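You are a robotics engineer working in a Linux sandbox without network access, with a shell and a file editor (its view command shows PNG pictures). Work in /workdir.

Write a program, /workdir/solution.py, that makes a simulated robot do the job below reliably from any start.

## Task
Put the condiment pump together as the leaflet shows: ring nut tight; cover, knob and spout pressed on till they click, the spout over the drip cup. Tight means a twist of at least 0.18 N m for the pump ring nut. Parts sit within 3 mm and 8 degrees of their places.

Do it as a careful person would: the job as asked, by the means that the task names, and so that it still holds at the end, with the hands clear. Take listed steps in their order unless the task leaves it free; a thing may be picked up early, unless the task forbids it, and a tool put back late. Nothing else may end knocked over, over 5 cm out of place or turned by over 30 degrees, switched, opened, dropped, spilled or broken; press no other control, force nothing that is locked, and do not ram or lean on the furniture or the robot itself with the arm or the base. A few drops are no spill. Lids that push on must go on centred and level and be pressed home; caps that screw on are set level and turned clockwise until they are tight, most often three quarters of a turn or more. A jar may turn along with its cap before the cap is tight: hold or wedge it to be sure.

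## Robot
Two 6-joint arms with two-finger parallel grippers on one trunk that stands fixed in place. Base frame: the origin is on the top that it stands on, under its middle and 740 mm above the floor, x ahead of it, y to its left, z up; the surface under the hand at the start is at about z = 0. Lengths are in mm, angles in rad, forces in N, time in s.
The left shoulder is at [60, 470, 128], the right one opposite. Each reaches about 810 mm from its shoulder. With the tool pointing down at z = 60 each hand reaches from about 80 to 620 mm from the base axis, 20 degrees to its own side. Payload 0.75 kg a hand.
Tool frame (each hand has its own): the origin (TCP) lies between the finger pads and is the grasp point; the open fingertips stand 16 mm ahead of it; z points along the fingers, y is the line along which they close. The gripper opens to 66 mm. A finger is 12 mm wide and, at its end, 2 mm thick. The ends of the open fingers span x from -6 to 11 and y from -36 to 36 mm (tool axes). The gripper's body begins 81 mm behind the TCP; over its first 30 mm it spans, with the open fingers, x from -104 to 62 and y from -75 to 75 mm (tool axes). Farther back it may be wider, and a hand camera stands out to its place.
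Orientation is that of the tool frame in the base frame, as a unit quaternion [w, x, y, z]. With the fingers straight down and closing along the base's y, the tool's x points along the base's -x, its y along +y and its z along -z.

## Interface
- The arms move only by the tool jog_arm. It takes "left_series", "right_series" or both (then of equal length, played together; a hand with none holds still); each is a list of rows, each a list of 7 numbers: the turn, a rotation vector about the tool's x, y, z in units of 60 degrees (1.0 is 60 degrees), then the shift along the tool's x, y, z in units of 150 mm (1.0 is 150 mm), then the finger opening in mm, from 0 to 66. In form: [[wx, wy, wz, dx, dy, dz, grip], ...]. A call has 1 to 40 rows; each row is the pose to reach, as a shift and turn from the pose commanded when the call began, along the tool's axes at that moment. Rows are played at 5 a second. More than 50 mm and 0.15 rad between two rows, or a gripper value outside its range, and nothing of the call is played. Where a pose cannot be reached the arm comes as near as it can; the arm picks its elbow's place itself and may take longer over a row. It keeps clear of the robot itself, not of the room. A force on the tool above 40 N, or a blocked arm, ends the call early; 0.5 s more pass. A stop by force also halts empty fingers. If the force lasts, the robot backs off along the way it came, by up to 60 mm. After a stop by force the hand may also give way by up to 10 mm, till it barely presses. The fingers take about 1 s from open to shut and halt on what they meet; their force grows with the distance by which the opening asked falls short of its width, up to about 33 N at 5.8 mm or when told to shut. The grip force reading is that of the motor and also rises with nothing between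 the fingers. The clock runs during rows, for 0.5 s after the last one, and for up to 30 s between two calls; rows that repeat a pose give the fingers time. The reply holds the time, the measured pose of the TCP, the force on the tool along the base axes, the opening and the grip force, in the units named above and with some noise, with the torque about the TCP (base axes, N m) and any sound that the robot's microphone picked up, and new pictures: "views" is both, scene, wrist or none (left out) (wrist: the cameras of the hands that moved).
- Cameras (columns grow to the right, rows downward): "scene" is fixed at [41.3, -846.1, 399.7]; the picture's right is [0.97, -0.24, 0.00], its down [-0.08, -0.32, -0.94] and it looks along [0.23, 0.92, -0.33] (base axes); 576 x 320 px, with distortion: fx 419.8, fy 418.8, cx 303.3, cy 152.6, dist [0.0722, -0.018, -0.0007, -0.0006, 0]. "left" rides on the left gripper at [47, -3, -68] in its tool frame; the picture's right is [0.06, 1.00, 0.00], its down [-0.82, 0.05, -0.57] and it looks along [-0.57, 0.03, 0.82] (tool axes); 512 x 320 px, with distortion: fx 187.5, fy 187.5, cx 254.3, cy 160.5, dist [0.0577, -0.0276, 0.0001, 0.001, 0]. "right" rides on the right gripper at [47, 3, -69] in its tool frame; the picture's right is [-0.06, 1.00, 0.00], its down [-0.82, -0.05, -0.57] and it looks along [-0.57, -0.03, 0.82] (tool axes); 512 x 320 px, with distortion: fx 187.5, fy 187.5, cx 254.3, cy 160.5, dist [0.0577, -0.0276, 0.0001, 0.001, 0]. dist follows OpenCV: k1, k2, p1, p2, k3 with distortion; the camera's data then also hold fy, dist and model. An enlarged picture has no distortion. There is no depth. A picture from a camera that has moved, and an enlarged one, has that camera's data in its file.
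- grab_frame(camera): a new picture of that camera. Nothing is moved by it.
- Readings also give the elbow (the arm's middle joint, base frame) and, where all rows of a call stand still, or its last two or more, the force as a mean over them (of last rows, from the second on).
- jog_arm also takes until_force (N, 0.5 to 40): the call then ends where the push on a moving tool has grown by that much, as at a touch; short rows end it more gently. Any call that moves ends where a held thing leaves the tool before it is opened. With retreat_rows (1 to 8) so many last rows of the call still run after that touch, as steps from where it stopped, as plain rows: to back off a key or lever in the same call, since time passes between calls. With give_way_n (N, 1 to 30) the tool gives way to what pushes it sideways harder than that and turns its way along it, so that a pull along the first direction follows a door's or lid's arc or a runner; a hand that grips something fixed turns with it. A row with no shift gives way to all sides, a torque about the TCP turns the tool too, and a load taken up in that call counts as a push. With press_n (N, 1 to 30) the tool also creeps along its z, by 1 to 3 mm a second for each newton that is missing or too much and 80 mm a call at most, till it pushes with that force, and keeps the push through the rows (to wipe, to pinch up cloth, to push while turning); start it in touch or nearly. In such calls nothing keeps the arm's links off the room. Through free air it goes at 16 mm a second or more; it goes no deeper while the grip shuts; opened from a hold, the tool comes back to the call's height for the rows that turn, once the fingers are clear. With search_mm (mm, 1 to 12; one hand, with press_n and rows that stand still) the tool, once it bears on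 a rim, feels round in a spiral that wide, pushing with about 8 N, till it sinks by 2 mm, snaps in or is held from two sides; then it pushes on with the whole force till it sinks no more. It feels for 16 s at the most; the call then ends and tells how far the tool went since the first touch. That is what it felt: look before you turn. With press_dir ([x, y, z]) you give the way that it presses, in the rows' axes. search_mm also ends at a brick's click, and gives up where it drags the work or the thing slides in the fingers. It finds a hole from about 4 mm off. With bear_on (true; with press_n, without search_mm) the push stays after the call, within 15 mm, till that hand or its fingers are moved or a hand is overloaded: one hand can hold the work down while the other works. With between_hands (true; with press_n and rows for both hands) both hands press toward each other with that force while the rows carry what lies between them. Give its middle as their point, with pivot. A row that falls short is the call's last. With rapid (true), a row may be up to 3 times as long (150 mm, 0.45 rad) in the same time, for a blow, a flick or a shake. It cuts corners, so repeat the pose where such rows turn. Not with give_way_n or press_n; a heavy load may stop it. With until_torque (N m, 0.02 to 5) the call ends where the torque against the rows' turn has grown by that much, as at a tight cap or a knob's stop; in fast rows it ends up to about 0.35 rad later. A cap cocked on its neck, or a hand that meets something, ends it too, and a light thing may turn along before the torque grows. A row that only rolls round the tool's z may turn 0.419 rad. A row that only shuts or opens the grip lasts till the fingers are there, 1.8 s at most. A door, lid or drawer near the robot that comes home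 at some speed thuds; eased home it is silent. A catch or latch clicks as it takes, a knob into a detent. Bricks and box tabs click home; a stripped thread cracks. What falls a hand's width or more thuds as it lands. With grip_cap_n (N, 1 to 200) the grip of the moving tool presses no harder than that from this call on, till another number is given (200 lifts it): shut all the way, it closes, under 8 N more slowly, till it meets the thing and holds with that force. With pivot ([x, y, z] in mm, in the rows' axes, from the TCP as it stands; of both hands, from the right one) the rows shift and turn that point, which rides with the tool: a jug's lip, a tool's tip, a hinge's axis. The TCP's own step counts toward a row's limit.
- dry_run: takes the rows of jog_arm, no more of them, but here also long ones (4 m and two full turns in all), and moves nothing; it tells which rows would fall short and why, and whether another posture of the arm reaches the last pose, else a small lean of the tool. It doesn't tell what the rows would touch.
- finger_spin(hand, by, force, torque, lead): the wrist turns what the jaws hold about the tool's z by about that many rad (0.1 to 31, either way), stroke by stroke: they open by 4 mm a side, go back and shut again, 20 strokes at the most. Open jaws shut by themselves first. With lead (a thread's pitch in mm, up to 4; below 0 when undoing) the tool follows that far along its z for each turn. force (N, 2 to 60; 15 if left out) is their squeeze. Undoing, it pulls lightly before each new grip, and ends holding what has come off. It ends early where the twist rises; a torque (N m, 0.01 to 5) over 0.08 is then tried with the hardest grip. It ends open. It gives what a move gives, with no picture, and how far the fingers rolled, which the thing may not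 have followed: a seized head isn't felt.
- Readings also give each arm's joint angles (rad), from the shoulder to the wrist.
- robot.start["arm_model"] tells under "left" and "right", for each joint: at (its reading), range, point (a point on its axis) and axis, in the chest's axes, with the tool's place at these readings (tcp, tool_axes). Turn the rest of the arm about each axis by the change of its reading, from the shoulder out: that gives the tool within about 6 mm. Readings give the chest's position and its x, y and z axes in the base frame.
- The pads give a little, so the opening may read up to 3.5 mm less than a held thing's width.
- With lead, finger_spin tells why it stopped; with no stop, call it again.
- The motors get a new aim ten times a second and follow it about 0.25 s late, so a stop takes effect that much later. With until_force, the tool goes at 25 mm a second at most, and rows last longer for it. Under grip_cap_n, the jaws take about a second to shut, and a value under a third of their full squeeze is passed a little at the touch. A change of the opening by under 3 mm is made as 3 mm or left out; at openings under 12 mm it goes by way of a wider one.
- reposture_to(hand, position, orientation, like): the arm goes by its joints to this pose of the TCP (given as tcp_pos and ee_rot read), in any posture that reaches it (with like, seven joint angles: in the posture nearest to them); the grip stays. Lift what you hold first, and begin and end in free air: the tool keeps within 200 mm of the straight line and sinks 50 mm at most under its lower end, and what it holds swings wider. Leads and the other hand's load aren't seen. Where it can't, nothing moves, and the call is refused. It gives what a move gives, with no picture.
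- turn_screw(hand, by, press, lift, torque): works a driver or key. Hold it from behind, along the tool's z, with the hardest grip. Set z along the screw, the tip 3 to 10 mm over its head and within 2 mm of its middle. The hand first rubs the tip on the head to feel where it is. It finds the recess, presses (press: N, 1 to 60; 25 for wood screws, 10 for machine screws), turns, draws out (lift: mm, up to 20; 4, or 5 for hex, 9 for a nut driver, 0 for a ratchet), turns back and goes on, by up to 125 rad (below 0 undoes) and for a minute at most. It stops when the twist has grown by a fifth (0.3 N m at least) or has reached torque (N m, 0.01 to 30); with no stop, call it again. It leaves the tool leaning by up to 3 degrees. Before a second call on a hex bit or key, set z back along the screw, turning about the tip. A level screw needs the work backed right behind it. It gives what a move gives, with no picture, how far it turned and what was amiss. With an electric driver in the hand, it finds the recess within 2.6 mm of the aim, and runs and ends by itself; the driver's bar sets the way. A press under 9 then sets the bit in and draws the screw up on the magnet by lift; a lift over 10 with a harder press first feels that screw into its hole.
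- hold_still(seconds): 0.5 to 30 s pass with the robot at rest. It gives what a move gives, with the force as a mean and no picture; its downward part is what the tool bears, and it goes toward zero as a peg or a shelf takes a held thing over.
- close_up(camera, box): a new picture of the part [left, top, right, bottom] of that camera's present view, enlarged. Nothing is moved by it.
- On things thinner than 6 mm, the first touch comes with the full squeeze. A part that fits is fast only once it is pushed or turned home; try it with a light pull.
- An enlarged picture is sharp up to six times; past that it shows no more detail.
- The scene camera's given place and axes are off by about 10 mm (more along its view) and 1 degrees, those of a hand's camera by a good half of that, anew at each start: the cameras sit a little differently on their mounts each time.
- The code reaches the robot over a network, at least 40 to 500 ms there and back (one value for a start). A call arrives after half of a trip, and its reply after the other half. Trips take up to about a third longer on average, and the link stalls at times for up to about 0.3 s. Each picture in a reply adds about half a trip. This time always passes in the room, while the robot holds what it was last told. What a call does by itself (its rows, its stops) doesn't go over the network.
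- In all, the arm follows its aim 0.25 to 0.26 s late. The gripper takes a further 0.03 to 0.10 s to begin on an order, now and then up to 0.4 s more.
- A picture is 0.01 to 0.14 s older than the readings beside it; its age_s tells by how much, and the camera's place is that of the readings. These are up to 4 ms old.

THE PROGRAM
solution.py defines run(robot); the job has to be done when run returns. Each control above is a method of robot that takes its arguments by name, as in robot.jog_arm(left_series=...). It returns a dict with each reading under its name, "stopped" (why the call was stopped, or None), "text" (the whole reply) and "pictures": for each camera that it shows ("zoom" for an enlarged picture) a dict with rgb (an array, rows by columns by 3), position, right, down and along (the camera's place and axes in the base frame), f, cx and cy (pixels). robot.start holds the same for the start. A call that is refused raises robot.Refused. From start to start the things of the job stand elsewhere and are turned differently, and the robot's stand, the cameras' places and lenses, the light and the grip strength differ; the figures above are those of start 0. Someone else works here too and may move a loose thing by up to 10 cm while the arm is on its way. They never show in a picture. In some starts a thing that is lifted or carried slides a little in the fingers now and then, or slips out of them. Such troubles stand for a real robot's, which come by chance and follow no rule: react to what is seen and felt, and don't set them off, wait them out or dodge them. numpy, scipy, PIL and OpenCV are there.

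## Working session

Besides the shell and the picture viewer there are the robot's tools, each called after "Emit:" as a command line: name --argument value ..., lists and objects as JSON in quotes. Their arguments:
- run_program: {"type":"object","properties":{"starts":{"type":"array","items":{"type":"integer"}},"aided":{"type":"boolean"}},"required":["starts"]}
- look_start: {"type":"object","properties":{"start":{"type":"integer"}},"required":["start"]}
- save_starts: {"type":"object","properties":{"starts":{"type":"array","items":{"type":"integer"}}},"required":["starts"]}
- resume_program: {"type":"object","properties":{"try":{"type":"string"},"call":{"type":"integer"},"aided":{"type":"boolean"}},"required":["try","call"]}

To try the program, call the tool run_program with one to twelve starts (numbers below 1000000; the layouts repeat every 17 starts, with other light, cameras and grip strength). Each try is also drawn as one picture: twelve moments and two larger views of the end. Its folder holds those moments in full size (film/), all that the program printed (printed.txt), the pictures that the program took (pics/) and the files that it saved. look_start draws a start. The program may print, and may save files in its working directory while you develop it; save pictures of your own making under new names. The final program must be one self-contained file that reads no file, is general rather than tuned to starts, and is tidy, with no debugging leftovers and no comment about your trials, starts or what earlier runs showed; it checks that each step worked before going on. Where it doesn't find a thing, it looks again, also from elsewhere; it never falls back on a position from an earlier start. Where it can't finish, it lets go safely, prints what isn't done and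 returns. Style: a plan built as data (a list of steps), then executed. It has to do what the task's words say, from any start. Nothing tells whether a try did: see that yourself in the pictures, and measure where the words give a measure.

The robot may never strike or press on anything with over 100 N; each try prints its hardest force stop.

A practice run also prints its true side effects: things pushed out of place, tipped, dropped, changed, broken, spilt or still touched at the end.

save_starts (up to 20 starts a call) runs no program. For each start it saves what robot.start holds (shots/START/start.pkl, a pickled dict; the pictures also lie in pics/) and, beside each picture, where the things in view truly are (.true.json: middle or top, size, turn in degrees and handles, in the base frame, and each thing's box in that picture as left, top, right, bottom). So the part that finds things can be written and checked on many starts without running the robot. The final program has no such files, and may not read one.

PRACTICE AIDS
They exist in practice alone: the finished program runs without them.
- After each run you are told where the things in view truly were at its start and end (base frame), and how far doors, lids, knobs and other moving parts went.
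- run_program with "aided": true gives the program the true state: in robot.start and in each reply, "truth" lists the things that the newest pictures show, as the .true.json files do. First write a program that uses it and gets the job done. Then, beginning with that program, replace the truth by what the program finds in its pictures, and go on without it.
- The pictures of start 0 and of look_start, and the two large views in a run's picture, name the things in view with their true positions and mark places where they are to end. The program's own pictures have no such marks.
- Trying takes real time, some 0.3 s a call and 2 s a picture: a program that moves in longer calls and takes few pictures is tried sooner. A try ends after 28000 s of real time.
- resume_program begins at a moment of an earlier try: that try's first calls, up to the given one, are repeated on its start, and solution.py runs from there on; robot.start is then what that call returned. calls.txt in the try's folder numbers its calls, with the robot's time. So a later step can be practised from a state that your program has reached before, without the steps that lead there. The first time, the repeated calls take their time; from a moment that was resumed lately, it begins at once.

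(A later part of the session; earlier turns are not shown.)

```bash
cd /workdir && cat src/p4*.py src/p5*.py
```

```text
# ---------------------------------------------------------------- the bench: things, room to move, looking

class Thing(Frame):
    def __init__(self, belief, name, solids):
        super().__init__(belief)
        self.name, self.solids, self.found = name, solids, False
        self.surface = np.vstack([solid.surface() for solid in solids])
        self.middle = (self.surface.max(0) + self.surface.min(0)) / 2
        self.radius = norm(self.surface - self.middle, axis=1).max()

    @property
    def cloud(self):
        return moved(self.pose, self.surface)

    @property
    def centre(self):
        return moved(self.pose, self.middle)

    @property
    def carrier(self):
        """The lowest of the things that this one is mounted on."""
        return self.parent.carrier if isinstance(self.parent, Thing) else self

    def hides(self, eye, points):
        """Which of the points this thing hides from an eye, all in the room's axes."""
        sight, offset = unit(eye - points), self.centre - points
        depth = (sight * offset).sum(1)
        near = (norm(offset, axis=1) ** 2 - depth ** 2 < self.radius ** 2) & (depth > -self.radius)
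        hidden = np.zeros(len(points), bool)
        if near.any():
            hidden[near] = ~unhidden(self.solids, *(moved(inv(self.pose), part) for part in (eye, points[near])))
        return hidden


POLE = np.vstack([circle(75 if height < 100 else 50, height, 24)[0] for height in range(0, 700, 15)])
ARM_FOOT = np.vstack([circle(105 if height < 30 else 70, height, 36)[0] for height in range(0, 140, 12)])
LEAFLET = np.array([(0.33 * z, y, z) for y in range(-230, 231, 10) for z in range(0, 281, 10)])
UNKNOWN_HEIGHT = 130
GOOD_MATCH, SURE_MATCH = 0.4, 0.62
FINEST = spread(0.1, 0.1, 0.12, 0.15)


def outward(arm, point):
    return heading(point[:2] - arm.origin[:2, 3])


class Bench:
    """The arms and the things, with the room that they leave.

    The list of catches has a 1 for each that was heard to click home and a -1 for each that popped open.
    """

    def __init__(self, robot):
        self.robot, self.belief = robot, Belief()
        self.catches, self.catches_due = [], 0
        self.arms = [Arm(robot, self.belief, side, self.catches) for side in ("left", "right")]
        self.things = {name: Thing(self.belief, name, solids) for name, solids in SOLIDS.items()}
        self.trays = [self.things["blue tray"], self.things["green tray"]]
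        self.arms[0].other, self.arms[1].other = self.arms[::-1]
        self.surveyed, self.tried = False, []

    @property
    def known(self):
        return [thing for thing in self.things.values() if thing.found and thing.carrier.found]

    def floor(self, points):
        """Height of the table or the tray under each point."""
        height = np.zeros(len(points))
        for tray in self.trays:
            if tray.found:
                height[(np.abs(moved(inv(tray.pose), points)[:, :2]) < TRAY.half).all(1)] = TRAY_FLOOR
        return height

    @property
    def far_edge(self):
        return max(tray.pose[0, 3] for tray in self.trays) + TRAY.half[0] + 3

    def fixtures(self):
        """Points on the camera pole, the arms' feet and the leaflet, which stands behind the trays."""
        clouds = [POLE] + [ARM_FOOT + arm.origin[:3, 3] * (1, 1, 0) for arm in self.arms]
        if all(tray.found for tray in self.trays):
            clouds.append(LEAFLET + (self.far_edge, np.mean([tray.pose[1, 3] for tray in self.trays]), 0))
        return np.vstack(clouds)

    def obstacles(self, *leaving_out):
        return np.vstack([self.fixtures()] + [thing.cloud for thing in self.known if thing not in leaving_out])

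    @staticmethod
    def arm_cloud(arm, joints):
        elbow, wrist = (moved(arm.shoulder.pose, link[:3, 3]) for link in link_poses(joints)[2:4])
        forearm = steps_along(elbow, wrist, 25)[:, None] + 35 * np.vstack([np.eye(3), -np.eye(3)])
        return np.vstack([moved(arm.tool_at(joints), hand_surface()), forearm.reshape(-1, 3)])

    def hand_room(self, tool, gap, obstacles):
        """Distance from the hand at this pose to the nearest obstacle or the floor."""
        corners = moved(tool, np.vstack([block.corners + shift for block, shift in hand_blocks(gap)]))
        room = (corners[:, 2] - (self.floor(corners) if self.surveyed else UNKNOWN_HEIGHT)).min()
        near = obstacles[((obstacles > corners.min(0) - 40) & (obstacles < corners.max(0) + 40)).all(1)]
        return min(room, clearance(tool, gap, near))

    def overhead(self, arm, joints):
        """The posture over another at which the hand and its load pass above all things, or nearly."""
        tool = arm.tool_at(joints)
        lowest = moved(tool, np.vstack([hand_surface()] + [moved(thing.local, thing.surface) for thing in [arm.held] if thing]))
        tops = [thing.cloud[:, 2].max() for thing in self.known if thing is not arm.held]
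        for rise in np.arange(max(tops + [UNKNOWN_HEIGHT]) + 20 - lowest[:, 2].min(), 0, -20):
            higher = arm.joints_for(raised(tool, rise))
            if higher is not None and np.abs(higher - joints).max() < 1.2:
                return higher
        return joints

    def route(self, arm, goal, caution=0):
        """Postures that lead an arm, and what it holds, to a goal with room to spare."""
        other = arm.other
        obstacles = np.vstack([self.obstacles(arm.held), self.arm_cloud(other, other.joints)])
        tree = cKDTree(obstacles)

        def room(joints):
            tool = arm.tool_at(joints)
            result = min(self.hand_room(tool, arm.gap, obstacles), own_room(joints) + 10 - 15 * caution)
            if arm.held:
                cloud = moved(tool @ arm.held.local, arm.held.surface[::3])
                result = min(result, cloud[:, 2].min() - TRAY_FLOOR, tree.query(cloud, distance_upper_bound=40)[0].min())
            return result

        def clear(path, wanted):
            postures = np.vstack([steps_along(a, b, 0.04, 1, 200) for a, b in zip(path, path[1:])])
            from_ends = [norm(postures - end, axis=1) for end in (path[0], path[-1])]
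            needed = np.minimum(np.minimum(*[spare - 3 + 60 * away for spare, away in zip(at_ends, from_ends)]), wanted)
            return all(room(postures[i]) > needed[i] for i in random.permutation(len(postures)))

        random = np.random.default_rng(caution)
        overheads = [self.overhead(arm, joints) for joints in (arm.joints, goal)]
        at_ends = room(arm.joints), room(goal)
        for attempt in range(500):
            boldness = min(attempt / 30 + caution / 2, 1.5)
            vias = [end + boldness * random.normal((0, -0.3, 0.15, 0, 0.1, 0), (0.15, 0.15, 0.2, 0.1, 0.2, 0.1))
                    for end in overheads]
            path = [arm.joints, *np.clip(vias, *(arm.limits + (0.1, -0.1)).T), goal]
            if clear(path, np.clip(32 - attempt / 14, 9, 25)):
                return path[1:]
        raise Trouble(f"no free way for the {arm.side} arm")

    def travel(self, arm, goal):
        if goal is None:
            raise Trouble(f"the {arm.side} hand can't reach its aim")
        other = arm.other
        if not other.held and cKDTree(self.arm_cloud(arm, goal)).query(self.arm_cloud(other, other.joints))[0].min() < 20:
            self.park(other)
        for caution in range(3):
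            try:
                return arm.follow(self.route(arm, goal, caution))
            except FellShort:
                if np.abs(arm.joints - goal).max() < 0.12:
                    return
        raise Trouble(f"the {arm.side} arm does not get through")

    def vantage(self, arm, target, azimuth, elevation, distance, obstacles=None, rises=range(-2, 5)):
        """A posture from which the camera sees a point, as nearly as may be in the given way."""
        other = arm.other
        obstacles = np.vstack([self.obstacles(arm.held), self.arm_cloud(other, other.joints) if obstacles is None
                               else obstacles])
        changes = product(range(-12, 13), rises, range(-1, 5))
        for turn, rise, back in sorted(changes, key=lambda change: norm(np.multiply(change, (0.7, 1, 1)))):
            sight = pose(target, Z * (azimuth + turn * 15 * DEG)) @ DOWN @ turned(Y, elevation + (rise * 8 - 90) * DEG)
            tool = sight @ pose(-Z * distance * 1.15 ** back, Y * 20 * DEG) @ pose(-arm.camera.local[:3, 3])
            joints = arm.joints_for(tool)
            if joints is None or arm.slack(joints) < 0.06:
                continue
            if min(self.hand_room(tool, WIDE_OPEN, obstacles), own_room(joints) + 10) > 30:
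                return joints
        raise Trouble(f"no place for the {arm.side} camera")

    def visit(self, arm, point, turn=0, elevation=58, distance=290):
        self.travel(arm, self.vantage(arm, point, outward(arm, point) + turn * DEG, elevation * DEG, distance))

    def park(self, arm):
        self.visit(arm, np.array([320, 0.65 * arm.origin[1, 3], 0]), 0, 70, 380)

    def photograph(self, arm, points=None, margin=12):
        """A picture from a hand's camera, enlarged round the points if some are given."""
        if points is None:
            return arm.picture(self.robot.grab_frame(camera=arm.side)["pictures"][arm.side])
        lens, seen = arm.lens, moved(inv(arm.camera.pose), points)
        seen = seen[lens.shows(seen, 0)]
        if not len(seen):
            return self.photograph(arm)
        pixels, scale = lens.project(seen), lens.focal[0] / np.median(seen[:, 2])
        share = ((np.ptp(pixels, axis=0) + 2 * margin * scale) / lens.size).max()
        half = lens.size / 2 * np.clip(max(share, 0.17 * scale), 1 / 6, 0.99)
        middle = np.clip((pixels.max(0) + pixels.min(0)) / 2, half, lens.size - half)
        frame = np.round(np.r_[middle - half, middle + half]).astype(int).tolist()
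        return arm.picture(self.robot.close_up(camera=arm.side, box=frame)["pictures"]["zoom"])

    def in_sight(self, arm, points, leaving_out=None):
        """Which points neither a hand nor a known thing hides from an arm's camera."""
        eye = arm.camera.pose[:3, 3]
        hidden = [thing.hides(eye, points) for thing in self.things.values()
                  if thing.found and thing is not leaving_out and (thing.carrier.found or thing.carrier is leaving_out)]
        for hand in self.arms:
            local_eye, local = (moved(inv(hand.tool.pose), part) for part in (eye, points))
            blocks = hand_blocks(hand.gap)[:2 if hand is arm else None]
            hidden += [block.hides(local_eye - shift, local - shift, 1.0) for block, shift in blocks]
        return ~np.any(hidden, axis=0)

    def visible_outline(self, arm, picture, thing, view):
        step = 5 * norm(moved(view, thing.middle)) / picture.focal[0]
        points, tangents = outline(thing.solids, inv(view)[:3, 3], step)
        shown = picture.shows(moved(view, points))
        shown[shown] = self.in_sight(arm, moved(arm.camera.pose @ view, points[shown]), thing)
        return points[shown], tangents[shown]

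    def compare(self, arm, picture, thing, outline_of=None):
        """Match a thing in a picture near where it is believed to be."""
        return match(picture, inv(arm.camera.pose) @ thing.pose,
                     outline_of or partial(self.visible_outline, arm, picture, thing),
                     thing.doubt(arm.camera) + spread(0.2, 0.2, 0.1, 0.1))

    def accept(self, arm, thing, found, floor):
        """Let a match move the belief; no picture counts as finer than a floor."""
        damping = inv(np.eye(6) + found.information @ floor)
        self.belief.update(thing.slopes_from(arm.camera), damping @ found.information, damping @ found.pull)

    def register(self, arm, picture, thing, coarseness=1):
        """Whether a picture shows a thing about where it is believed to be; None if it is hidden."""
        found = self.compare(arm, picture, thing)
        if found is None:
            return None
        if found.quality < GOOD_MATCH:
            return False
        sight = np.r_[moved(inv(thing.pose), arm.camera.pose[:3, 3]) - thing.middle, 0, 0, 0]
        size_error = (0.5 if thing.name == "ball" else 0.04) / thing.radius
        self.accept(arm, thing, found, FINEST * coarseness ** 2 + np.outer(sight, sight) * size_error ** 2)
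        return True

    def calibrate_fingers(self, arm):
        """Find the camera's place on its hand from the edges of the fingers."""
        lines = Lines([edge * (1, side, 1) + Y * side * arm.gap / 2 for edge in FINGER_EDGES for side in (1, -1)])
        points, tangents = lines.edges(None, 1)
        picture = self.photograph(arm, moved(arm.tool.pose, points), 8)
        found = self.compare(arm, picture, arm.tool, lambda view: (points, tangents))
        if found.quality > 0.6:
            self.accept(arm, arm.tool, found, FINEST * 3 ** 2)


# ---------------------------------------------------------------- finding the things

def tray_mask(picture, tray):
    red, green, blue = picture.smooth.transpose(2, 0, 1)
    excess = blue - np.maximum(red, 0.8 * green) if tray.name == "blue tray" else green - np.maximum(red, blue)
    return np.clip(excess / (red + green + blue + 30) * 20 - 0.3, 0, 1)


def ground_grid(middle, reach, step):
    x, y = np.meshgrid(*[np.arange(at - reach, at + reach + 0.1, step) for at in middle[:2]])
    return np.c_[x.ravel(), y.ravel(), np.zeros(x.size)]


def find_tray(bench, arm, tray):
    """Find a tray by its colour, in front of an arm, and align the arm's camera with it."""
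    aim = np.array([320, 0.65 * arm.origin[1, 3], 0])
    for attempt in range(5):
        bench.travel(arm, bench.vantage(arm, aim, attempt * 0.3, 70 * DEG, 380))
        picture = bench.photograph(arm)
        mask, ground = tray_mask(picture, tray), ground_grid(aim, 350, 4)
        seen = moved(inv(arm.camera.pose), ground)
        values = sample(mask, picture.project(seen)[None])[0] * picture.shows(seen)
        cells = (values > 0.5).reshape(2 * [int(len(ground) ** 0.5)]).astype(np.uint8)
        count, labels, stats, _ = cv2.connectedComponentsWithStats(cv2.morphologyEx(cells, cv2.MORPH_OPEN, np.ones((3, 3))))
        if count < 2:
            continue
        patch = ground[labels.ravel() == 1 + stats[1:, cv2.CC_STAT_AREA].argmax(), :2]
        middle, _, angle = cv2.minAreaRect(patch.astype(np.float32))
        aim = np.r_[middle, 0]
        tray.put(None, pose(aim, Z * wrapped(4 * angle * DEG) / 4), spread(20, 0.1, 0.02, 4))
        picture.smooth = np.dstack([100 * mask] * 3)
        found = bench.compare(arm, picture, tray, lambda view: outline([TRAY], inv(view)[:3, 3], 6))
        if found and found.quality > 0.5:
            bench.accept(arm, tray, found, FINEST * 12 ** 2)
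            tray.found = True
            return
    raise Trouble(f"the {tray.name} is not to be seen")


def calibrate(bench, arm, tray):
    """Learn an arm's errors by looking at its tray from several sides."""
    views = [((0, 0), 30, 65, 320), ((0, 0), -60, 60, 300), ((-60, 0), 80, 65, 280), ((40, 0), 0, 40, 280),
             ((0, 0), -110, 70, 300)]
    sign = np.sign(arm.origin[1, 3])
    for (x, y), azimuth, elevation, distance in views:
        aim = moved(tray.pose, (x, y, 0))
        bench.travel(arm, bench.vantage(arm, aim, sign * azimuth * DEG, elevation * DEG, distance))
        bench.register(arm, bench.photograph(arm), tray, 5)
        bench.register(arm, bench.photograph(arm, aim[None], 110), tray, 5)
        bench.calibrate_fingers(arm)
        arm.grip(arm.opening - 12)
    arm.grip(WIDE_OPEN)


KEYED = ("jar", "cover", "spout")
TONES = {"cup": "red", "collar": "red", "nut": "dark", "knob": "dark", "ball": "pale"}
STOCK = (("cover", "barrel", "spring", "ball"), ("plunger", "cup", "nut", "knob", "collar", "spout"))


def yaws(step):
    return [turned(Z, angle * DEG) for angle in np.arange(0, 360, step)]


def resting(thing, turn):
    """The pose in which a thing, turned so, touches the floor with its middle over the origin."""
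    middle = moved(turn, thing.middle) if abs(turn[2, 2]) < 0.9 else np.zeros(3)
    return pose(-np.r_[middle[:2], moved(turn, thing.surface)[:, 2].min()]) @ turn


def rests(thing, fallen):
    """The poses in which a thing may be met, with how far it may lean from them (degrees)."""
    if thing.name == "spout":
        leans = [turned(Y, 7 * DEG)] + [turned(X, angle * DEG) for angle in (85, -85, 100, -100)]
        return [(yaw @ resting(thing, lean), 6) for lean in leans for yaw in yaws(12)]
    found = [(yaw, 0.2) for yaw in yaws(15 if thing.name == "jar" else 360)]
    if thing.name == "plunger":
        found = [(np.eye(4), 2)]
    if fallen and thing.name not in ("jar", "cover", "ball"):
        found += [(yaw @ resting(thing, turned(Y, 90 * DEG)), 6) for yaw in yaws(12)]
        found += [(resting(thing, turned(Y, np.pi)), 2)] * (thing.name in ("nut", "knob", "cup"))
    return found


def scan(arm, picture, thing, poses, places, step, count):
    """Edge support of a thing for each pose at each place; places lie step mm apart."""
    to_camera, eye = inv(arm.camera.pose), arm.camera.pose[:3, 3]
    scores = np.zeros((len(poses), len(places)))
    tiles = np.unique(np.floor((places - places.min(0))[:, :2] / 70), axis=0, return_inverse=True)[1]
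    for tile in range(tiles.max() + 1):
        here = places[tiles == tile]
        grain = norm(here.mean(0) - eye) / picture.focal[0]
        slack = int(2 ** np.clip(np.round(np.log2(0.7 * step / grain)), 0, 4))
        for i, rest in enumerate(poses):
            points, tangents = outline(thing.solids, moved(inv(rest), eye - here.mean(0)), 10 * thing.radius / count)
            scores[i, tiles == tile] = picture.support(moved(to_camera, moved(rest, points) + here[:, None]),
                                                       tangents @ (to_camera @ rest)[:3, :3].T, slack)
    return scores


def has_tone(picture, thing, points):
    """Whether points in the camera's axes have the colour of a thing."""
    colours = sample(picture.smooth, picture.project(points)[None])[0]
    light = colours.max(1) / np.quantile(picture.smooth[::8, ::8].max(-1), 0.8)
    grey = np.ptp(colours, axis=1) < 0.25 * colours.max(1) + 8
    tones = {"red": colours[:, 0] > 1.4 * colours[:, 1:].max(1) + 5, "dark": grey & (light < 0.65),
             "pale": grey & (light > 0.55)}
    return tones.get(TONES.get(thing.name), light > 0)


def vacant(bench, thing, places):
    """At which places a thing may be: near the trays, and not inside something else."""
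    others = [other.centre for other in bench.known if other not in (thing, *bench.trays)]
    room = cKDTree(np.vstack([bench.obstacles(thing, *bench.trays), *others])[:, :2]).query(places[:, :2])[0]
    left, right = (tray.pose[1, 3] for tray in bench.trays)
    near = np.abs(places[:, 1] - (left + right) / 2) < (left - right) / 2 + TRAY.half[1] + 130
    near &= (places[:, 0] > 0) & (places[:, 0] < bench.far_edge)
    return near & (room > min(np.abs(thing.surface[:, 1]).max(), 40) - 3)


def candidates(bench, arm, picture, thing, aim, reach, fallen):
    """The likeliest poses of a thing near a point, each with its lean."""
    places = ground_grid(aim, reach, 3)
    places[:, 2] = bench.floor(places)
    middles = places + Z * min(thing.middle[2], 12)
    seen = moved(inv(arm.camera.pose), middles)
    keep = picture.shows(seen, 10) & has_tone(picture, thing, seen) & vacant(bench, thing, places)
    keep[keep] = bench.in_sight(arm, middles[keep])
    if not keep.any():
        return
    places, options = places[keep], rests(thing, fallen)
    scores = scan(arm, picture, thing, [rest for rest, _ in options], places, 3, 50)
    turns = np.array([rest[:3, :3].ravel() for rest, _ in options])
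    for _ in range(3 if len(options) == 1 else 16):
        i, j = np.unravel_index(scores.argmax(), scores.shape)
        yield pose(places[j]) @ options[i][0], options[i][1]
        scores[np.ix_(norm(turns - turns[i], axis=1) < 0.35, norm(places - places[j], axis=1) < 7)] = 0


def suppose(thing, guess, lean):
    """Put a thing where a scan sees it."""
    yaw = 4 if thing.name in KEYED or abs(guess[2, 2]) < 0.9 else 0.01
    height = 4 if thing.name == "ball" else 0.3 + 0.5 * lean
    own_axes = adjoint(inv(guess) @ pose(moved(guess, thing.middle * (1, 1, lean > 3))))
    thing.put(None, guess, own_axes @ spread(3, height, lean, yaw) @ own_axes.T)


def spot(bench, arm, picture, thing, aim, reach, fallen):
    """Suppose a thing where a picture best shows it near a point; gives how well."""
    rated = [(0, thing.pose, 0.2)]
    for guess, lean in candidates(bench, arm, picture, thing, aim, reach, fallen):
        suppose(thing, guess, lean)
        found = bench.compare(arm, picture, thing)
        if found:
            seen = guess @ twisted(found.twist)
            points = moved(seen, outline(thing.solids, moved(inv(seen), arm.camera.pose[:3, 3]), 3)[0])
            share = np.mean(picture.shows(moved(inv(arm.camera.pose), points)) & bench.in_sight(arm, points, thing))
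            if thing.name == "ball":
                middle = moved(seen, thing.middle)
                inner = moved(inv(arm.camera.pose), (points + middle) / 2)
                share = min(share, has_tone(picture, thing, inner).mean()) * vacant(bench, thing, middle[None])[0]
            rated.append((found.merit * min(1, share + 0.15), guess, lean))
    merit, guess, lean = max(rated, key=lambda entry: entry[0])
    suppose(thing, guess, lean)
    return merit


def examine(bench, arm, thing, fallen):
    """Take a close look at a supposed thing; it counts as found if it shows well."""
    picture = bench.photograph(arm, thing.cloud, 16)
    merit = spot(bench, arm, picture, thing, thing.centre, 36 if thing.name == "jar" else 27, fallen)
    if merit > SURE_MATCH:
        thing.found = bool(bench.register(arm, picture, thing, 3))
    return merit


def search(bench, arm, things, aims, fallen=False):
    """Look for things round each aim in turn, then follow up the best leads from nearer by."""
    leads = []
    for aim in aims:
        if all(thing.found for thing in things):
            return
        with suppress(Trouble):
            bench.visit(arm, aim)
            picture = bench.photograph(arm, aim[None], 125)
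            for thing in things:
                if not thing.found and spot(bench, arm, picture, thing, aim, 190, fallen) > 0.35:
                    leads.append((examine(bench, arm, thing, fallen), thing, thing.pose))
    for _, thing, guess in sorted(leads, key=lambda lead: -lead[0])[:8]:
        for turn in (-40, 40):
            if not thing.found:
                suppose(thing, guess, 1)
                with suppress(Trouble):
                    bench.visit(arm, thing.centre, turn, 65, 200)
                    if examine(bench, arm, thing, fallen) < GOOD_MATCH:
                        break


def sweep(bench, arm):
    """Points to look at so that all of an arm's side of the table is seen."""
    centre, side = bench.trays[bench.arms.index(arm)].pose[:3, 3], np.sign(arm.origin[1, 3])
    offsets = (90, -90), (90, 100), (-60, 100), (-60, -90), (-200, -130), (-190, 40), (20, 190), (-150, -240)
    return [centre * (1, 1, 0) + (x, side * y, 0) for x, y in offsets]


def free_arms(bench, point):
    """The arms that hold nothing, the nearer to a point first."""
    return sorted((arm for arm in bench.arms if not arm.held), key=lambda arm: norm(arm.origin[:3, 3] - point))


def find_again(bench, thing):
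    """Search for a thing that is not where it was: first nearby, then on the whole table."""
    last, thing.found = thing.centre * (1, 1, 0), False
    arms = free_arms(bench, last)
    search(bench, arms[0], [thing], [last + shift for shift in (0, 70 * Y, -70 * Y, 60 * X, -70 * X)], True)
    for arm in arms:
        search(bench, arm, [thing], sweep(bench, arm) + [X * x + 0.12 * Y * arm.origin[1, 3] for x in (230, 400)], True)
    if not thing.found:
        thing.put(None, pose(last - thing.middle), EXACT)
        raise Trouble(f"the {thing.name} is nowhere to be seen")


def nipple_support(arm, picture, cover):
    """How well a picture shows the cover's nipple at each of 120 turns of the cover."""
    supports = []
    for yaw in yaws(3):
        view = inv(arm.camera.pose) @ cover.pose @ yaw
        points, tangents = outline(cover.solids[1:], inv(view)[:3, 3], 1)
        supports.append(picture.support(moved(view, points)[None], tangents @ view[:3, :3].T, 2)[0])
    return np.array(supports)


def revisit(bench, thing):
    """Look at a loose thing from near by and from two sides; search for it if it has gone."""
    for _ in range(3):
        if not thing.found:
            find_again(bench, thing)
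        arm = free_arms(bench, thing.centre)[0]
        verdicts, supports = [], 0
        for turn in (-35, 35):
            bench.visit(arm, thing.centre, turn, 60, 170 + thing.radius)
            picture = bench.photograph(arm, thing.cloud)
            verdicts.append(bench.register(arm, picture, thing, 2))
            if thing.name == "ball":
                bench.register(arm, picture, min(bench.trays, key=lambda tray: norm(tray.centre - thing.centre)), 4)
            if thing.name == "cover":
                supports += nipple_support(arm, picture, thing)
        if not (verdicts[-1] or verdicts == [True, None]):
            thing.found = False
            continue
        if thing.name == "cover":
            thing.put(None, thing.pose @ yaws(3)[supports.argmax()], spread(1, 0.3, 0.2, 3))
            bench.register(arm, picture, thing, 2)
        return settle(bench, thing)
    raise Trouble(f"the {thing.name} does not show clearly")


def settle(bench, thing):
    """Take it that a thing which is nearly on the floor rests on it."""
    lowest = thing.cloud[thing.cloud[:, 2].argmin()]
    rise = bench.floor(lowest[None])[0] - lowest[2]
    if abs(rise) < 3.5:
        thing.observe(None, np.r_[Z, np.cross(lowest, Z)] @ adjoint(thing.pose), rise, 0.4)


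def survey(bench):
    """Learn the arms' errors and find everything on the table."""
    for task in (find_tray, calibrate):
        for arm, tray in zip(bench.arms, bench.trays):
            task(bench, arm, tray)
    jar = bench.things["jar"]
    middle = np.mean([tray.pose[:3, 3] for tray in bench.trays], axis=0)
    for arm, names in zip(bench.arms, STOCK):
        search(bench, arm, [jar], [middle + 40 * Z + shift for shift in (0, 60 * X, -60 * X)])
        for turn in (-30, 30) if jar.found else ():
            bench.visit(arm, jar.centre, turn, 45)
            bench.register(arm, bench.photograph(arm, jar.cloud), jar, 3)
        for group in (names[:-1], names[-1:]):
            search(bench, arm, [bench.things[name] for name in group], sweep(bench, arm))
        bench.park(arm)
    for thing in bench.things.values():
        if not thing.found:
            with suppress(Trouble):
                find_again(bench, thing)
    bench.surveyed = True
```

```bash
cd /workdir && cat src/p7*.py; cat st.py ed.py build.py
```

```text
# ---------------------------------------------------------------- putting a part on

@dataclass(frozen=True)
class Gate:
    """A point of a mate that a part must get past, and the height on the part that meets it."""
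    mate: str
    point: tuple
    height: float = 0


@dataclass(frozen=True)
class Step:
    """A part goes through gates to its seat on a base; the hand lets go so far above that seat."""
    action: callable
    part: str
    gates: tuple
    base: str
    seat: tuple
    drop: float = 0


HOVER = 14
EASY = 6
GROPING = np.vstack([np.zeros((3, 3)), circle(1.3, 0, 5)[0], circle(2.6, 0, 8)[0]])


class Fitting:
    """The work on one step, with an arm that works and one that watches."""

    def __init__(self, bench, step):
        self.bench, self.step = bench, step
        self.part, self.base, self.jar = (bench.things[name] for name in (step.part, step.base, "jar"))
        self.mates = [bench.things[name] for name in dict.fromkeys(gate.mate for gate in step.gates)]
        self.arm, self.placed, self.catches_before = bench.arms[0], False, len(bench.catches)

    @property
    def watcher(self):
        return self.arm.other

    def upright(self, point):
        """The part's pose when its foot is at a point."""
        result = self.jar.pose.copy()
        result[:3, 3] = point
        return result

    @property
    def seat(self):
        return self.upright(moved(self.base.pose, self.step.seat))

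    def entry(self, gate):
        return self.upright(moved(self.bench.things[gate.mate].pose, gate.point) - Z * gate.height)

    @property
    def hover(self):
        return raised(self.entry(self.step.gates[0]), HOVER)

    @property
    def mouth(self):
        return moved(self.mates[0].pose, self.step.gates[0].point)

    @property
    def station(self):
        end = raised(self.seat, self.step.drop)
        return Station(end, self.bench.obstacles(self.part), max(self.hover[2, 3] - end[2, 3], 30))

    @property
    def engaged(self):
        """Whether the part is in its gates or right over them."""
        aside, above, _ = miss(self.part.pose, self.hover)
        return aside < 6 and above < 8

    @property
    def sounded(self):
        """Whether a catch has been heard since the part was brought."""
        return len(self.bench.catches) > self.catches_before

    @property
    def clicked(self):
        return sum(self.bench.catches) > self.bench.catches_due

    def tool_for(self, part_pose):
        return part_pose @ inv(self.part.local)

    def move(self, part_pose, speed=10, free=True):
        self.arm.line(self.tool_for(part_pose), speed, free)

    def look(self, slip=0.2):
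        """Let both cameras see the part and its mates; gives the things that were seen."""
        if self.arm.held:
            loosen(self.part, slip ** 2 * SLIDING)
        points = np.vstack([mate.cloud for mate in self.mates])
        near = (points[:, 2] > self.mouth[2] - 30) & (norm(points - self.mouth, axis=1) < 65)
        seen = set()
        for arm in (self.watcher, self.arm):
            picture = self.bench.photograph(arm, np.vstack([points[near], self.part.cloud]))
            seen |= {thing for thing in (*self.mates, self.part) if self.bench.register(arm, picture, thing)}
        return seen

    def keep_sight(self, slip=0.2):
        """Look, and search more widely for a part that has slid in the fingers."""
        if not any(self.part in self.look(allowance) for allowance in (slip, 3, 7)):
            raise Trouble(f"the {self.part.name} does not show in the hand")

    def post_watcher(self, tools):
        """Bring the idle arm to where it sees the place from the side."""
        bench, watcher = self.bench, self.watcher
        clouds = [bench.arm_cloud(self.arm, joints) for joints in
                  [self.arm.joints, *(self.arm.joints_for(tool) for tool in tools)] if joints is not None]
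        watcher.grip(WIDE_OPEN)
        bench.travel(watcher, bench.vantage(watcher, self.mouth + 5 * Z, outward(watcher, self.mouth), 25 * DEG, 220,
                                            np.vstack(clouds)))
        self.check_jar()

    def check_jar(self):
        """See that the jar is where it was, or nearly; else find it anew."""
        for drift in (0.3, 4):
            self.jar.loosen(spread(drift, 0.1 * drift, 0.02 * drift, drift))
            if sight(self.bench, self.watcher, self.jar) is not False:
                return
        self.bench.park(self.arm)
        revisit(self.bench, self.jar)
        raise Trouble("the jar has moved")

    def fetch(self):
        """Take up the part, if need be by way of the other arm."""
        bench, part, grips = self.bench, self.part, GRIPS[self.part.name]
        revisit(bench, part)
        source = Station(part.pose, bench.obstacles(part), max(LIFT, self.station.lift * self.engaged))
        takings = holds(bench, part, source, grips + HANDLES.get(part.name, []))
        leavings = holds(bench, part, self.station, grips)
        if not takings:
            raise Trouble(f"no hand can get at the {part.name}")
        direct = direct_hold(takings, leavings)
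        to_beat = direct.merit + 0.7 if direct else 0
        if to_beat < min(EASY, best_of(takings.values()).merit):
            relay = best_relay(bench, part, takings, leavings) if part.name != "spout" else None
            if relay and relay.merit > to_beat:
                pick_up(bench, part, relay.hold, source.lift)
                put_down(bench, relay.hold.arm, relay.station)
                return self.fetch()
            meeting = best_meeting(bench, part, takings.values(), leavings)
            if meeting and meeting.merit > to_beat:
                pick_up(bench, part, meeting.hold, source.lift)
                return hand_over(bench, meeting)
        if not direct:
            raise Trouble(f"no grasp takes the {part.name} to its place")
        pick_up(bench, part, direct, source.lift)

    def align(self):
        """Choose how the held part is to be turned on its seat; if there is no way, pass it on or put it down."""
        bench, part = self.bench, self.part
        self.arm = next(arm for arm in bench.arms if arm.held)
        merit, spin = best_spin(bench, part, self.arm.hold, self.station, spins(part))
        if merit > 0:
            return part.attach(self.arm.tool, inv(spin))
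        leavings = holds(bench, part, self.station, GRIPS[part.name])
        meeting = best_meeting(bench, part, [replace(self.arm.hold, grasp=inv(part.local))], leavings)
        if meeting:
            hand_over(bench, meeting)
        else:
            set_aside(bench, self.arm)
        raise Trouble(f"the {part.name} had to be taken anew")

    def bring(self):
        """Bring the part to just over its first gate."""
        if not any(arm.held for arm in self.bench.arms):
            self.fetch()
        self.align()
        self.post_watcher([self.tool_for(self.station.pose), self.tool_for(self.hover)])
        self.bench.travel(self.arm, self.arm.joints_for(self.tool_for(self.hover)))
        self.check_jar()
        self.keep_sight(3)
        self.move(raised(self.hover, -HOVER / 2))
        self.keep_sight(0.5)
        self.catches_before = len(self.bench.catches)

    def steer(self, aim, within):
        for _ in range(8):
            aside, above, tilt = miss(self.part.pose, aim)
            if aside < within and abs(above) < 2 and tilt < 1 * DEG:
                return
            self.move(aim)

    def pass_gate(self, gate):
        """Lower the part past a gate; where it lands on the rim, lift it and try anew."""
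        for offset in GROPING:
            self.steer(pose(offset + 4 * Z) @ self.entry(gate), 1.0)
            self.move(pose(offset - 6 * Z) @ self.entry(gate), 3, False)
            self.keep_sight()
            if miss(self.part.pose, self.entry(gate))[1] < -2.5:
                return
        raise Trouble(f"the {self.part.name} does not go past the {gate.mate}")

    def enter(self):
        """Lower the part through its gates to its station."""
        for gate in self.step.gates:
            self.pass_gate(gate)
        for _ in range(3):
            if miss(self.part.pose, self.station.pose)[1] < 1.5:
                return
            self.move(self.station.pose, 5, False)
            self.keep_sight()

    def suppose_seated(self):
        doubt = spread(1, 2.5, 1.5, 3 if self.part.name in KEYED else 0.01)
        self.part.put(self.base, inv(self.base.pose) @ self.seat, doubt)
        self.placed = True

    def release(self):
        self.suppose_seated()
        let_go(self.arm)

    def inspect(self):
        """How far the part is seen to lie and to be turned off its seat."""
        self.suppose_seated()
        if self.part not in self.look() and not self.clicked:
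            self.placed = False
            revisit(self.bench, self.part)
        self.part.attach(self.base)
        aside, above, turn = miss(self.part.pose, self.seat)
        if self.part.name not in KEYED:
            turn = angle_between(self.part.pose[:3, 2], self.seat[:3, 2])
        return max(aside, abs(above)), turn

    def require(self, condition, complaint):
        """Where the condition fails, the part is to be taken off and put on anew."""
        self.placed = condition
        if not condition:
            self.catches_before = len(self.bench.catches)
            raise Trouble(f"the {self.part.name} {complaint}")

    def confirm(self):
        distance, turn = self.inspect()
        self.require(distance < 2.3 and turn < 6 * DEG, "is not on its seat")

    def recover(self):
        """After trouble: see whether the part is still held, and get the hands clear."""
        for arm in self.bench.arms:
            if arm.held:
                arm.grip(0)
                arm.relax()
                if hold_is_on(arm.hold) and not (self.engaged and self.sounded):
                    rise = max(self.hover[2, 3] - self.part.pose[2, 3], 0) * self.engaged
                    arm.line(raised(arm.tool.pose, rise), free=False)
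                    continue
                arm.held = None
                if self.engaged:
                    self.suppose_seated()
                else:
                    self.part.put(None, pose(self.part.centre * (1, 1, 0)), EXACT)
                    self.part.found = False
            if arm.hold and self.bench.hand_room(arm.tool.pose, arm.gap, self.bench.obstacles()) < 12:
                let_go(arm)
"""offline: load a saved bench"""
from on import *
def state(run,tag): 
    b,c,tr=thaw(open(f'/workdir/runs/{run}/state_{tag}.pkl','rb').read()); Dev.truth=tr; return b
def sub(f,a,b,n=1):
    f=f if '/' in f else __import__('glob').glob(f'/workdir/src/{f}*.py')[0]
    s=open(f).read(); assert a in s,(f,a); open(f,'w').write(s.replace(a,b) if n==0 else s.replace(a,b,n))
def between(f,a,b,new):
    """replace from the start of a up to (not including) b; b=None means end of file"""
    f=__import__('glob').glob(f'/workdir/src/{f}*.py')[0]
    s=open(f).read(); i=s.index(a); j=s.index(b,i+1) if b else len(s); open(f,'w').write(s[:i]+new+s[j:])
import glob,sys
src=''.join(open(f).read() for f in sorted(glob.glob('/workdir/src/p[0-9]*.py')))
open('/workdir/lib.py','w').write(src)
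if len(sys.argv)>1 and sys.argv[1]=='final': open('/workdir/solution.py','w').write(src)
elif len(sys.argv)>1: open('/workdir/solution.py','w').write(src+'\n\n'+open('/workdir/src/dev.py').read()+'\n'+open(f'/workdir/src/{sys.argv[1]}.py').read()*(sys.argv[1]!='dev'))
```

```bash
cd /workdir && cat src/p3*.py
```

```text
# ---------------------------------------------------------------- what is known, and how well

class Belief:
    """A Kalman filter over the small errors of all frames, six numbers to a slot."""
    SIZE = 6 * 26

    def __init__(self):
        self.covariance = np.zeros((self.SIZE, self.SIZE))
        self.frames = []
        self.slots = iter([slice(i, i + 6) for i in range(0, self.SIZE, 6)])

    def reset(self, slot, covariance, kept=0.0):
        """Forget what is known of a slot, but for the share that is kept."""
        self.covariance[slot] *= kept
        self.covariance[:, slot] *= kept
        self.covariance[slot, slot] += (1 - kept ** 2) * covariance

    def update(self, slopes, information, pull):
        shared = self.covariance @ slopes.T
        gain = shared @ inv(np.eye(6) + information @ slopes @ shared)
        covariance = self.covariance - gain @ information @ shared.T
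        self.covariance = (covariance + covariance.T) / 2
        for frame in self.frames:
            frame.correct(gain @ pull)


class Frame:
    """An uncertain pose, which rides on its parent frame or stands in the room."""

    def __init__(self, belief, parent=None, local=np.eye(4), covariance=EXACT):
        self.belief, self.slot = belief, next(belief.slots)
        belief.frames.append(self)
        self.put(parent, local, covariance)

    def put(self, parent, local, covariance):
        self.parent, self.local = parent, local
        self.belief.reset(self.slot, covariance)

    def loosen(self, covariance):
        self.belief.covariance[self.slot, self.slot] += covariance

    def correct(self, error):
        self.local = self.local @ twisted(error[self.slot])

    @property
    def pose(self):
        return self.parent.pose @ self.local if self.parent else self.local

    @property
    def slopes(self):
        """How each error of the belief shifts and turns this frame, in the room's axes."""
        result = self.parent.slopes if self.parent else np.zeros((6, Belief.SIZE))
        result[:, self.slot] += adjoint(self.pose)
        return result

    def slopes_from(self, other):
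        return adjoint(inv(self.pose)) @ (self.slopes - (other.slopes if other else 0))

    def doubt(self, other):
        """Covariance of this frame's pose relative to another, in its own axes."""
        slopes = self.slopes_from(other)
        return slopes @ self.belief.covariance @ slopes.T

    def observe(self, other, slope, change, deviation):
        """Learn that slope times this frame's error, relative to another frame, is about change."""
        weight = slope / deviation ** 2
        self.belief.update(self.slopes_from(other), np.outer(weight, slope), weight * change)

    def attach(self, parent, axes=np.eye(4)):
        """Ride on another parent from now on, if need be with other axes on the same body."""
        change = np.eye(Belief.SIZE)
        change[self.slot] = adjoint(inv(axes)) @ self.slopes_from(parent)
        self.belief.covariance = change @ self.belief.covariance @ change.T
        self.parent, self.local = parent, inv(parent.pose) @ self.pose @ axes


# ---------------------------------------------------------------- the arms

LINKS = ((Z, 0), (Y, 305.85), (Y, 300.02), (X, 0), (Y, 0), (X, 199.8))
LIMITS = np.array([(-2.9, 2.9), (-3.0, -0.22), (0.3, 2.8), (-2.95, 2.95), (0.3, 2.12), (-2.95, 2.95)])
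INWARD = 1.32
STIFFNESS = np.array([78, 250, 280, 56, 100, 12]) * 1000
PLAY = np.array([3, 3, 6, 2.5, 2.5, 2.2]) / 1000
PLAY_BY_LOAD = np.array([0, 1, 0, 0, 0, 0]) / 1000
DROOP = np.array([0, 1.9, 2.4, 0, 0, 0]) / 1000
SCATTER = np.array([1.8, 2, 3, 2.5, 3, 2.5]) / 1000
DOWN = turned(Y, np.pi)
FULL_SQUEEZE = 200
CATCH_SOUNDS = {"snap": 1, "click": 1, "pop": -1}


def link_poses(joints):
    """Poses of the six joints and of the tool, from the shoulder."""
    frame, frames = np.eye(4), []
    for (axis, length), angle in zip(LINKS, joints):
        frames.append(frame @ turned(axis, angle))
        frame = frames[-1] @ pose(X * length)
    return frames + [frame @ turned(Y, np.pi / 2)]


def joint_twists(joints):
    frames = np.array(link_poses(joints)[:6])
    axes = np.einsum("ijk,ik->ij", frames[:, :3, :3], [axis for axis, _ in LINKS])
    return np.c_[np.cross(frames[:, :3, 3], axes), axes].T


def weight_torques(joints):
    """Torques (N m) of the arm's own weight."""
    _, shoulder, elbow, wrist, _, _, tool = link_poses(joints)
    middles = [(shoulder + elbow)[:3, 3] / 2, (elbow + wrist)[:3, 3] / 2, moved(tool, (-10, 0, -110))]
    wrenches = np.c_[np.tile(-Z, (3, 1)), np.cross(middles, -Z)] * 0.0085
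    return (wrenches @ joint_twists(joints) * (np.arange(6) <= np.c_[[1, 2, 5]])).sum(0)


def own_room(joints):
    """Room from a hand to the foot or upper part of its own arm, and from its wrist to the first joint's axis."""
    links = link_poses(joints)
    hand, elbow = moved(links[-1], hand_surface()[::2]), links[2][:3, 3]
    from_foot = np.hypot(np.maximum(np.hypot(hand[:, 0], hand[:, 1]) - 93, 0), np.maximum(hand[:, 2] + 71, 0))
    from_arm = norm(hand - np.clip(hand @ elbow / (elbow @ elbow), 0, 1)[:, None] * elbow, axis=1)
    return min(from_foot.min() - 24, from_arm.min() - 50, moved(inv(links[0]), links[3][:3, 3])[0] - 50)


def solve_joints(tool):
    """Joint angles for a tool pose that is given from the shoulder, elbow up."""
    upper, fore, hand = (length for _, length in LINKS if length)
    wrist = tool[:3, 3] - hand * tool[:3, 2]
    elbow = np.arccos(np.clip((wrist @ wrist - upper ** 2 - fore ** 2) / (2 * upper * fore), -1, 1))
    shoulder = -np.arctan2(wrist[2], norm(wrist[:2])) - np.arctan2(fore * np.sin(elbow), upper + fore * np.cos(elbow))
    rest = turned(Y, -shoulder - elbow) @ turned(Z, -heading(wrist)) @ tool @ turned(Y, -np.pi / 2)
    return np.array([heading(wrist), shoulder, elbow, np.arctan2(rest[1, 0], -rest[2, 0]),
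                     np.arccos(np.clip(rest[0, 0], -1, 1)), np.arctan2(rest[0, 1], rest[0, 2])])


class Linkage(Frame):
    """The end of an arm whose joints are off their readings, partly by a sag under its weight."""

    def __init__(self, belief, shoulder):
        self.slot, self.sag_slot = next(belief.slots), next(belief.slots)
        self.belief, self.parent = belief, shoulder
        self.offsets, self.sag = np.zeros(6), np.zeros(6)
        belief.frames.append(self)
        belief.reset(self.slot, np.diag(np.square([1.6, 0.8, 1.3, 2.2, 1.6, 1.8]) * DEG ** 2))
        belief.reset(self.sag_slot, np.diag(np.square([0.01, 0.06, 0.3, 0.5, 0.5, 0.5]) * DEG ** 2))
        self.set_joints(np.zeros(6))

    def set_joints(self, joints):
        self.joints, self.load = joints, weight_torques(joints)
        self.correct(np.zeros(Belief.SIZE))

    def correct(self, error):
        self.offsets = self.offsets + error[self.slot]
        self.sag = self.sag + error[self.sag_slot]
        self.true_joints = self.joints + self.offsets + self.sag * self.load
        self.local = link_poses(self.true_joints)[-1]

    @property
    def slopes(self):
        result = self.parent.slopes
        twists = adjoint(self.parent.pose) @ joint_twists(self.true_joints)
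        result[:, self.slot] += twists
        result[:, self.sag_slot] += twists * self.load
        return result


class Friction:
    """How far each joint's command leads its reading: by a bias, and by a play while it moves."""

    def __init__(self):
        self.estimates = np.tile([0.0, 1.0], (6, 1))
        self.covariances = np.tile(np.diag([0, 0.25]) ** 2, (6, 1, 1))

    def forget_bias(self):
        self.estimates[:, 0] = 0
        self.covariances[:, 0, 0] += 0.006 ** 2

    @staticmethod
    def slopes(joints, sides):
        return np.c_[np.ones(6), sides * (PLAY + PLAY_BY_LOAD * weight_torques(joints))]

    def lead(self, joints, sides=0):
        """The leads at a posture; sides tells which way each joint moves, if at all."""
        return (self.slopes(joints, sides) * self.estimates).sum(1)

    def learn(self, joints, sides, lead, travel):
        self.covariances += np.diag([3e-4 + 0.01 * travel, 0.01]) ** 2
        slopes = self.slopes(joints, sides)
        shared = np.einsum("jab,jb->ja", self.covariances, slopes)
        gain = shared / ((slopes * shared).sum(1) + SCATTER ** 2)[:, None] * (sides != 0)[:, None]
        self.estimates += gain * np.clip(lead - self.lead(joints, sides), -0.02, 0.02)[:, None]
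        self.covariances -= gain[:, :, None] * shared[:, None]


class Arm:
    """One arm with its hand and camera."""
    SLOP = spread(0.5, 0.5, 0.1, 0.1)

    def __init__(self, robot, belief, side, catches):
        self.robot, self.side, start = robot, side, robot.start
        self.origin = pose(np.add(start["arm_model"][side]["point"][1], start["chest position"]))
        self.shoulder = Frame(belief, None, self.origin, spread(1, 1, 0.05, 0.05))
        self.linkage = Linkage(belief, self.shoulder)
        self.tool = Frame(belief, self.linkage, covariance=self.SLOP)
        self.mount = inv(self.reading(start)) @ camera_pose(start["pictures"][side])
        self.camera = Frame(belief, self.tool, self.mount, spread(4.5, 4.5, 0.5, 0.5))
        self.cast = colour_cast(start["pictures"][side])
        self.lens = Picture(start["pictures"][side], self.cast)
        self.friction = Friction()
        self.limits = LIMITS.copy()
        self.limits[0] = np.sort(np.array([-INWARD, LIMITS[0, 1]]) * np.sign(self.origin[1, 3]))
        self.other, self.held, self.hold, self.catches = None, None, None, catches
        self.opening, self.squeeze = WIDE_OPEN, FULL_SQUEEZE
        self.read(start)
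        self.restart()

    def restart(self):
        """Take it that the robot's command is the measured pose, as at the start and after a stop."""
        self.commanded, self.wrench = self.joints + DROOP * self.linkage.load, np.zeros(6)
        self.friction.forget_bias()

    @property
    def joints(self):
        return self.linkage.joints

    def reading(self, reply):
        result = pose(reply[self.side + "_tcp_pos"])
        result[:3, :3] = Rotation.from_quat(np.roll(reply[self.side + "_ee_rot"], -1)).as_matrix()
        return result

    def feel(self, reading):
        """Take in the tool's pose as the motors read it; even an arm at rest creeps."""
        joints = solve_joints(inv(self.origin) @ reading)
        kept = 0.985 * np.exp(-norm(joints - self.joints) / 0.5)
        self.linkage.set_joints(joints)
        self.tool.local = twisted(kept * twist_of(self.tool.local))
        self.tool.belief.reset(self.tool.slot, self.SLOP, kept)

    def read(self, reply):
        self.feel(self.reading(reply))
        self.gap, self.reply = reply[self.side + "_finger_gap"], reply

    def picture(self, data):
        self.feel(camera_pose(data) @ inv(self.mount))
        return Picture(data, self.cast)

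    def joints_for(self, tool):
        """The readings at which the tool truly has this pose, or None where it is out of reach."""
        joints = solve_joints(inv(self.shoulder.pose) @ tool @ inv(self.tool.local))
        if (joints < LIMITS[:, 0] - 0.1).any() or (joints > LIMITS[:, 1] + 0.1).any() or joints[2] < 0.2:
            return None
        joints = joints - self.linkage.offsets
        joints = joints - self.linkage.sag * weight_torques(joints)
        return joints if self.slack(joints) > 0 and own_room(joints) > -25 else None

    def slack(self, joints):
        """How far the nearest joint is from an end of its range."""
        return np.minimum(joints - self.limits[:, 0], self.limits[:, 1] - joints).min()

    def tool_at(self, joints):
        true_joints = joints + self.linkage.offsets + self.linkage.sag * weight_torques(joints)
        return self.shoulder.pose @ link_poses(true_joints)[-1] @ self.tool.local

    def lead(self, joints, sides=0):
        """How far the command must lead a posture to overcome friction and put on the wrench."""
        return self.friction.lead(joints, sides) + self.wrench @ joint_twists(joints) / STIFFNESS

    def series(self, commands):
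        """Joint commands as the argument of a call that plays them."""
        start, *poses = [link_poses(joints - DROOP * weight_torques(joints))[-1] for joints in [self.commanded, *commands]]
        twists = [twist_of(inv(start) @ later) for later in poses]
        return {self.side + "_series": [[*(twist[3:] / (60 * DEG)).tolist(), *(twist[:3] / 150).tolist(), self.opening]
                                        for twist in twists]}

    def may_reach(self, tool):
        """Whether the robot lets the hand come to a pose, with a little to spare; near its foot it is asked."""
        if own_room(self.joints_for(tool)) > 15:
            return True
        nearer = pose(3 * unit((self.origin - tool)[:3, 3] * (1, 1, 0))) @ tool
        postures = [self.joints_for(each) for each in (backed(nearer, 45), nearer, raised(nearer, 40))]
        if any(joints is None for joints in postures):
            return False
        above = np.r_[postures[0][0], -1.4, 1.6, postures[0][3:]]
        path = [*steps_along(self.joints, above, 0.3, 6), above, *postures]
        return "short" not in self.robot.dry_run(**self.series(path))["text"]

    def command(self, commands):
        """Play joint commands, one to a row."""
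        for first in range(0, len(commands), 22):
            batch = commands[first:first + 22]
            try:
                reply = self.robot.jog_arm(**self.series(batch), grip_cap_n=self.squeeze)
            except self.robot.Refused as refusal:
                raise Trouble(f"the robot refused a move: {refusal}") from refusal
            self.commanded = batch[-1]
            self.read(reply)
            self.other.read(reply)
            for line in reply["text"].splitlines():
                for sound, change in CATCH_SOUNDS.items() if "heard" in line else ():
                    self.catches += [change] * line.count(sound)
            if reply["stopped"]:
                self.restart()
                raise Trouble(f"the {self.side} arm was stopped: {reply['stopped']}")
            if "out of reach" in reply["text"]:
                self.restart()
                raise FellShort(f"the {self.side} arm fell short")

    def follow(self, path, speed=30, free=True):
        """Lead the joints through the postures of a path, at so many mm a row.

        Each joint's play is taken up before it is to move, and let out at the end so that it rests.
        """
        if path[-1] is None:
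            raise Trouble(f"the {self.side} hand can't reach its aim")
        path = [joints for joints in path if joints is not None]
        commands, sides, start = [self.commanded], np.zeros(6), self.joints
        for here, goal in zip([start, *path], path):
            sides = np.where(np.abs(goal - here) > 6e-4, np.sign(goal - here), sides)
            if here is start:
                commands += eased(commands[-1], here + self.lead(here, 0.8 * sides), 20)
            commands += eased(commands[-1], goal + self.lead(goal, sides), speed)
        self.command(commands[1:] + commands[-1:] * 2 + [path[-1] + self.lead(path[-1])])
        if free:
            self.friction.learn(self.joints, sides, commands[-1] - self.joints, norm(self.joints - start))

    def line(self, tool, speed=10, free=True):
        """Move the tool straight to a pose."""
        start = self.tool.pose
        twist = twist_of(inv(start) @ tool)
        count = int(norm(twist[:3]) / 20 + norm(twist[3:]) / 0.15) + 1
        self.follow([self.joints_for(start @ twisted(twist * (i + 1) / count)) for i in range(count)], speed, free)

    def push(self, force, point, tool=None):
        """Bear on what the hand touches with a force at a point, in the room's axes, from this pose or a given one."""
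        self.wrench = np.r_[force, np.cross(point - self.origin[:3, 3], force)]
        base = None if tool is None else self.joints_for(tool)
        base = self.joints if base is None else base
        goal = base + self.lead(base, np.clip(self.wrench @ joint_twists(base) / 500, -0.25, 0.25))
        self.command(eased(self.commanded, goal, 6) + [goal] * 3)

    def relax(self):
        self.push(0 * Z, 0 * Z)

    def grip(self, opening, squeeze=FULL_SQUEEZE):
        self.opening, self.squeeze = float(np.clip(opening, 0, WIDE_OPEN)), squeeze
        self.command([self.commanded] * 3)


def eased(start, goal, speed):
    """Joint commands from start to goal, gentle at both ends if there are many."""
    ends = link_poses(start)[-1], link_poses(goal)[-1]
    length = max(norm(ends[1][:3, 3] - ends[0][:3, 3]), np.abs(goal - start) @ (330, 330, 330, 220, 220, 220) * 0.8)
    count = int(length / speed) + 1
    shares = np.arange(1, count + 1) / count
    if count > 3:
        shares = np.cumsum(np.r_[0.3, 0.7, np.ones(count - 2), 0.7, 0.3]) / count
    return [start + share * (goal - start) for share in shares]
```

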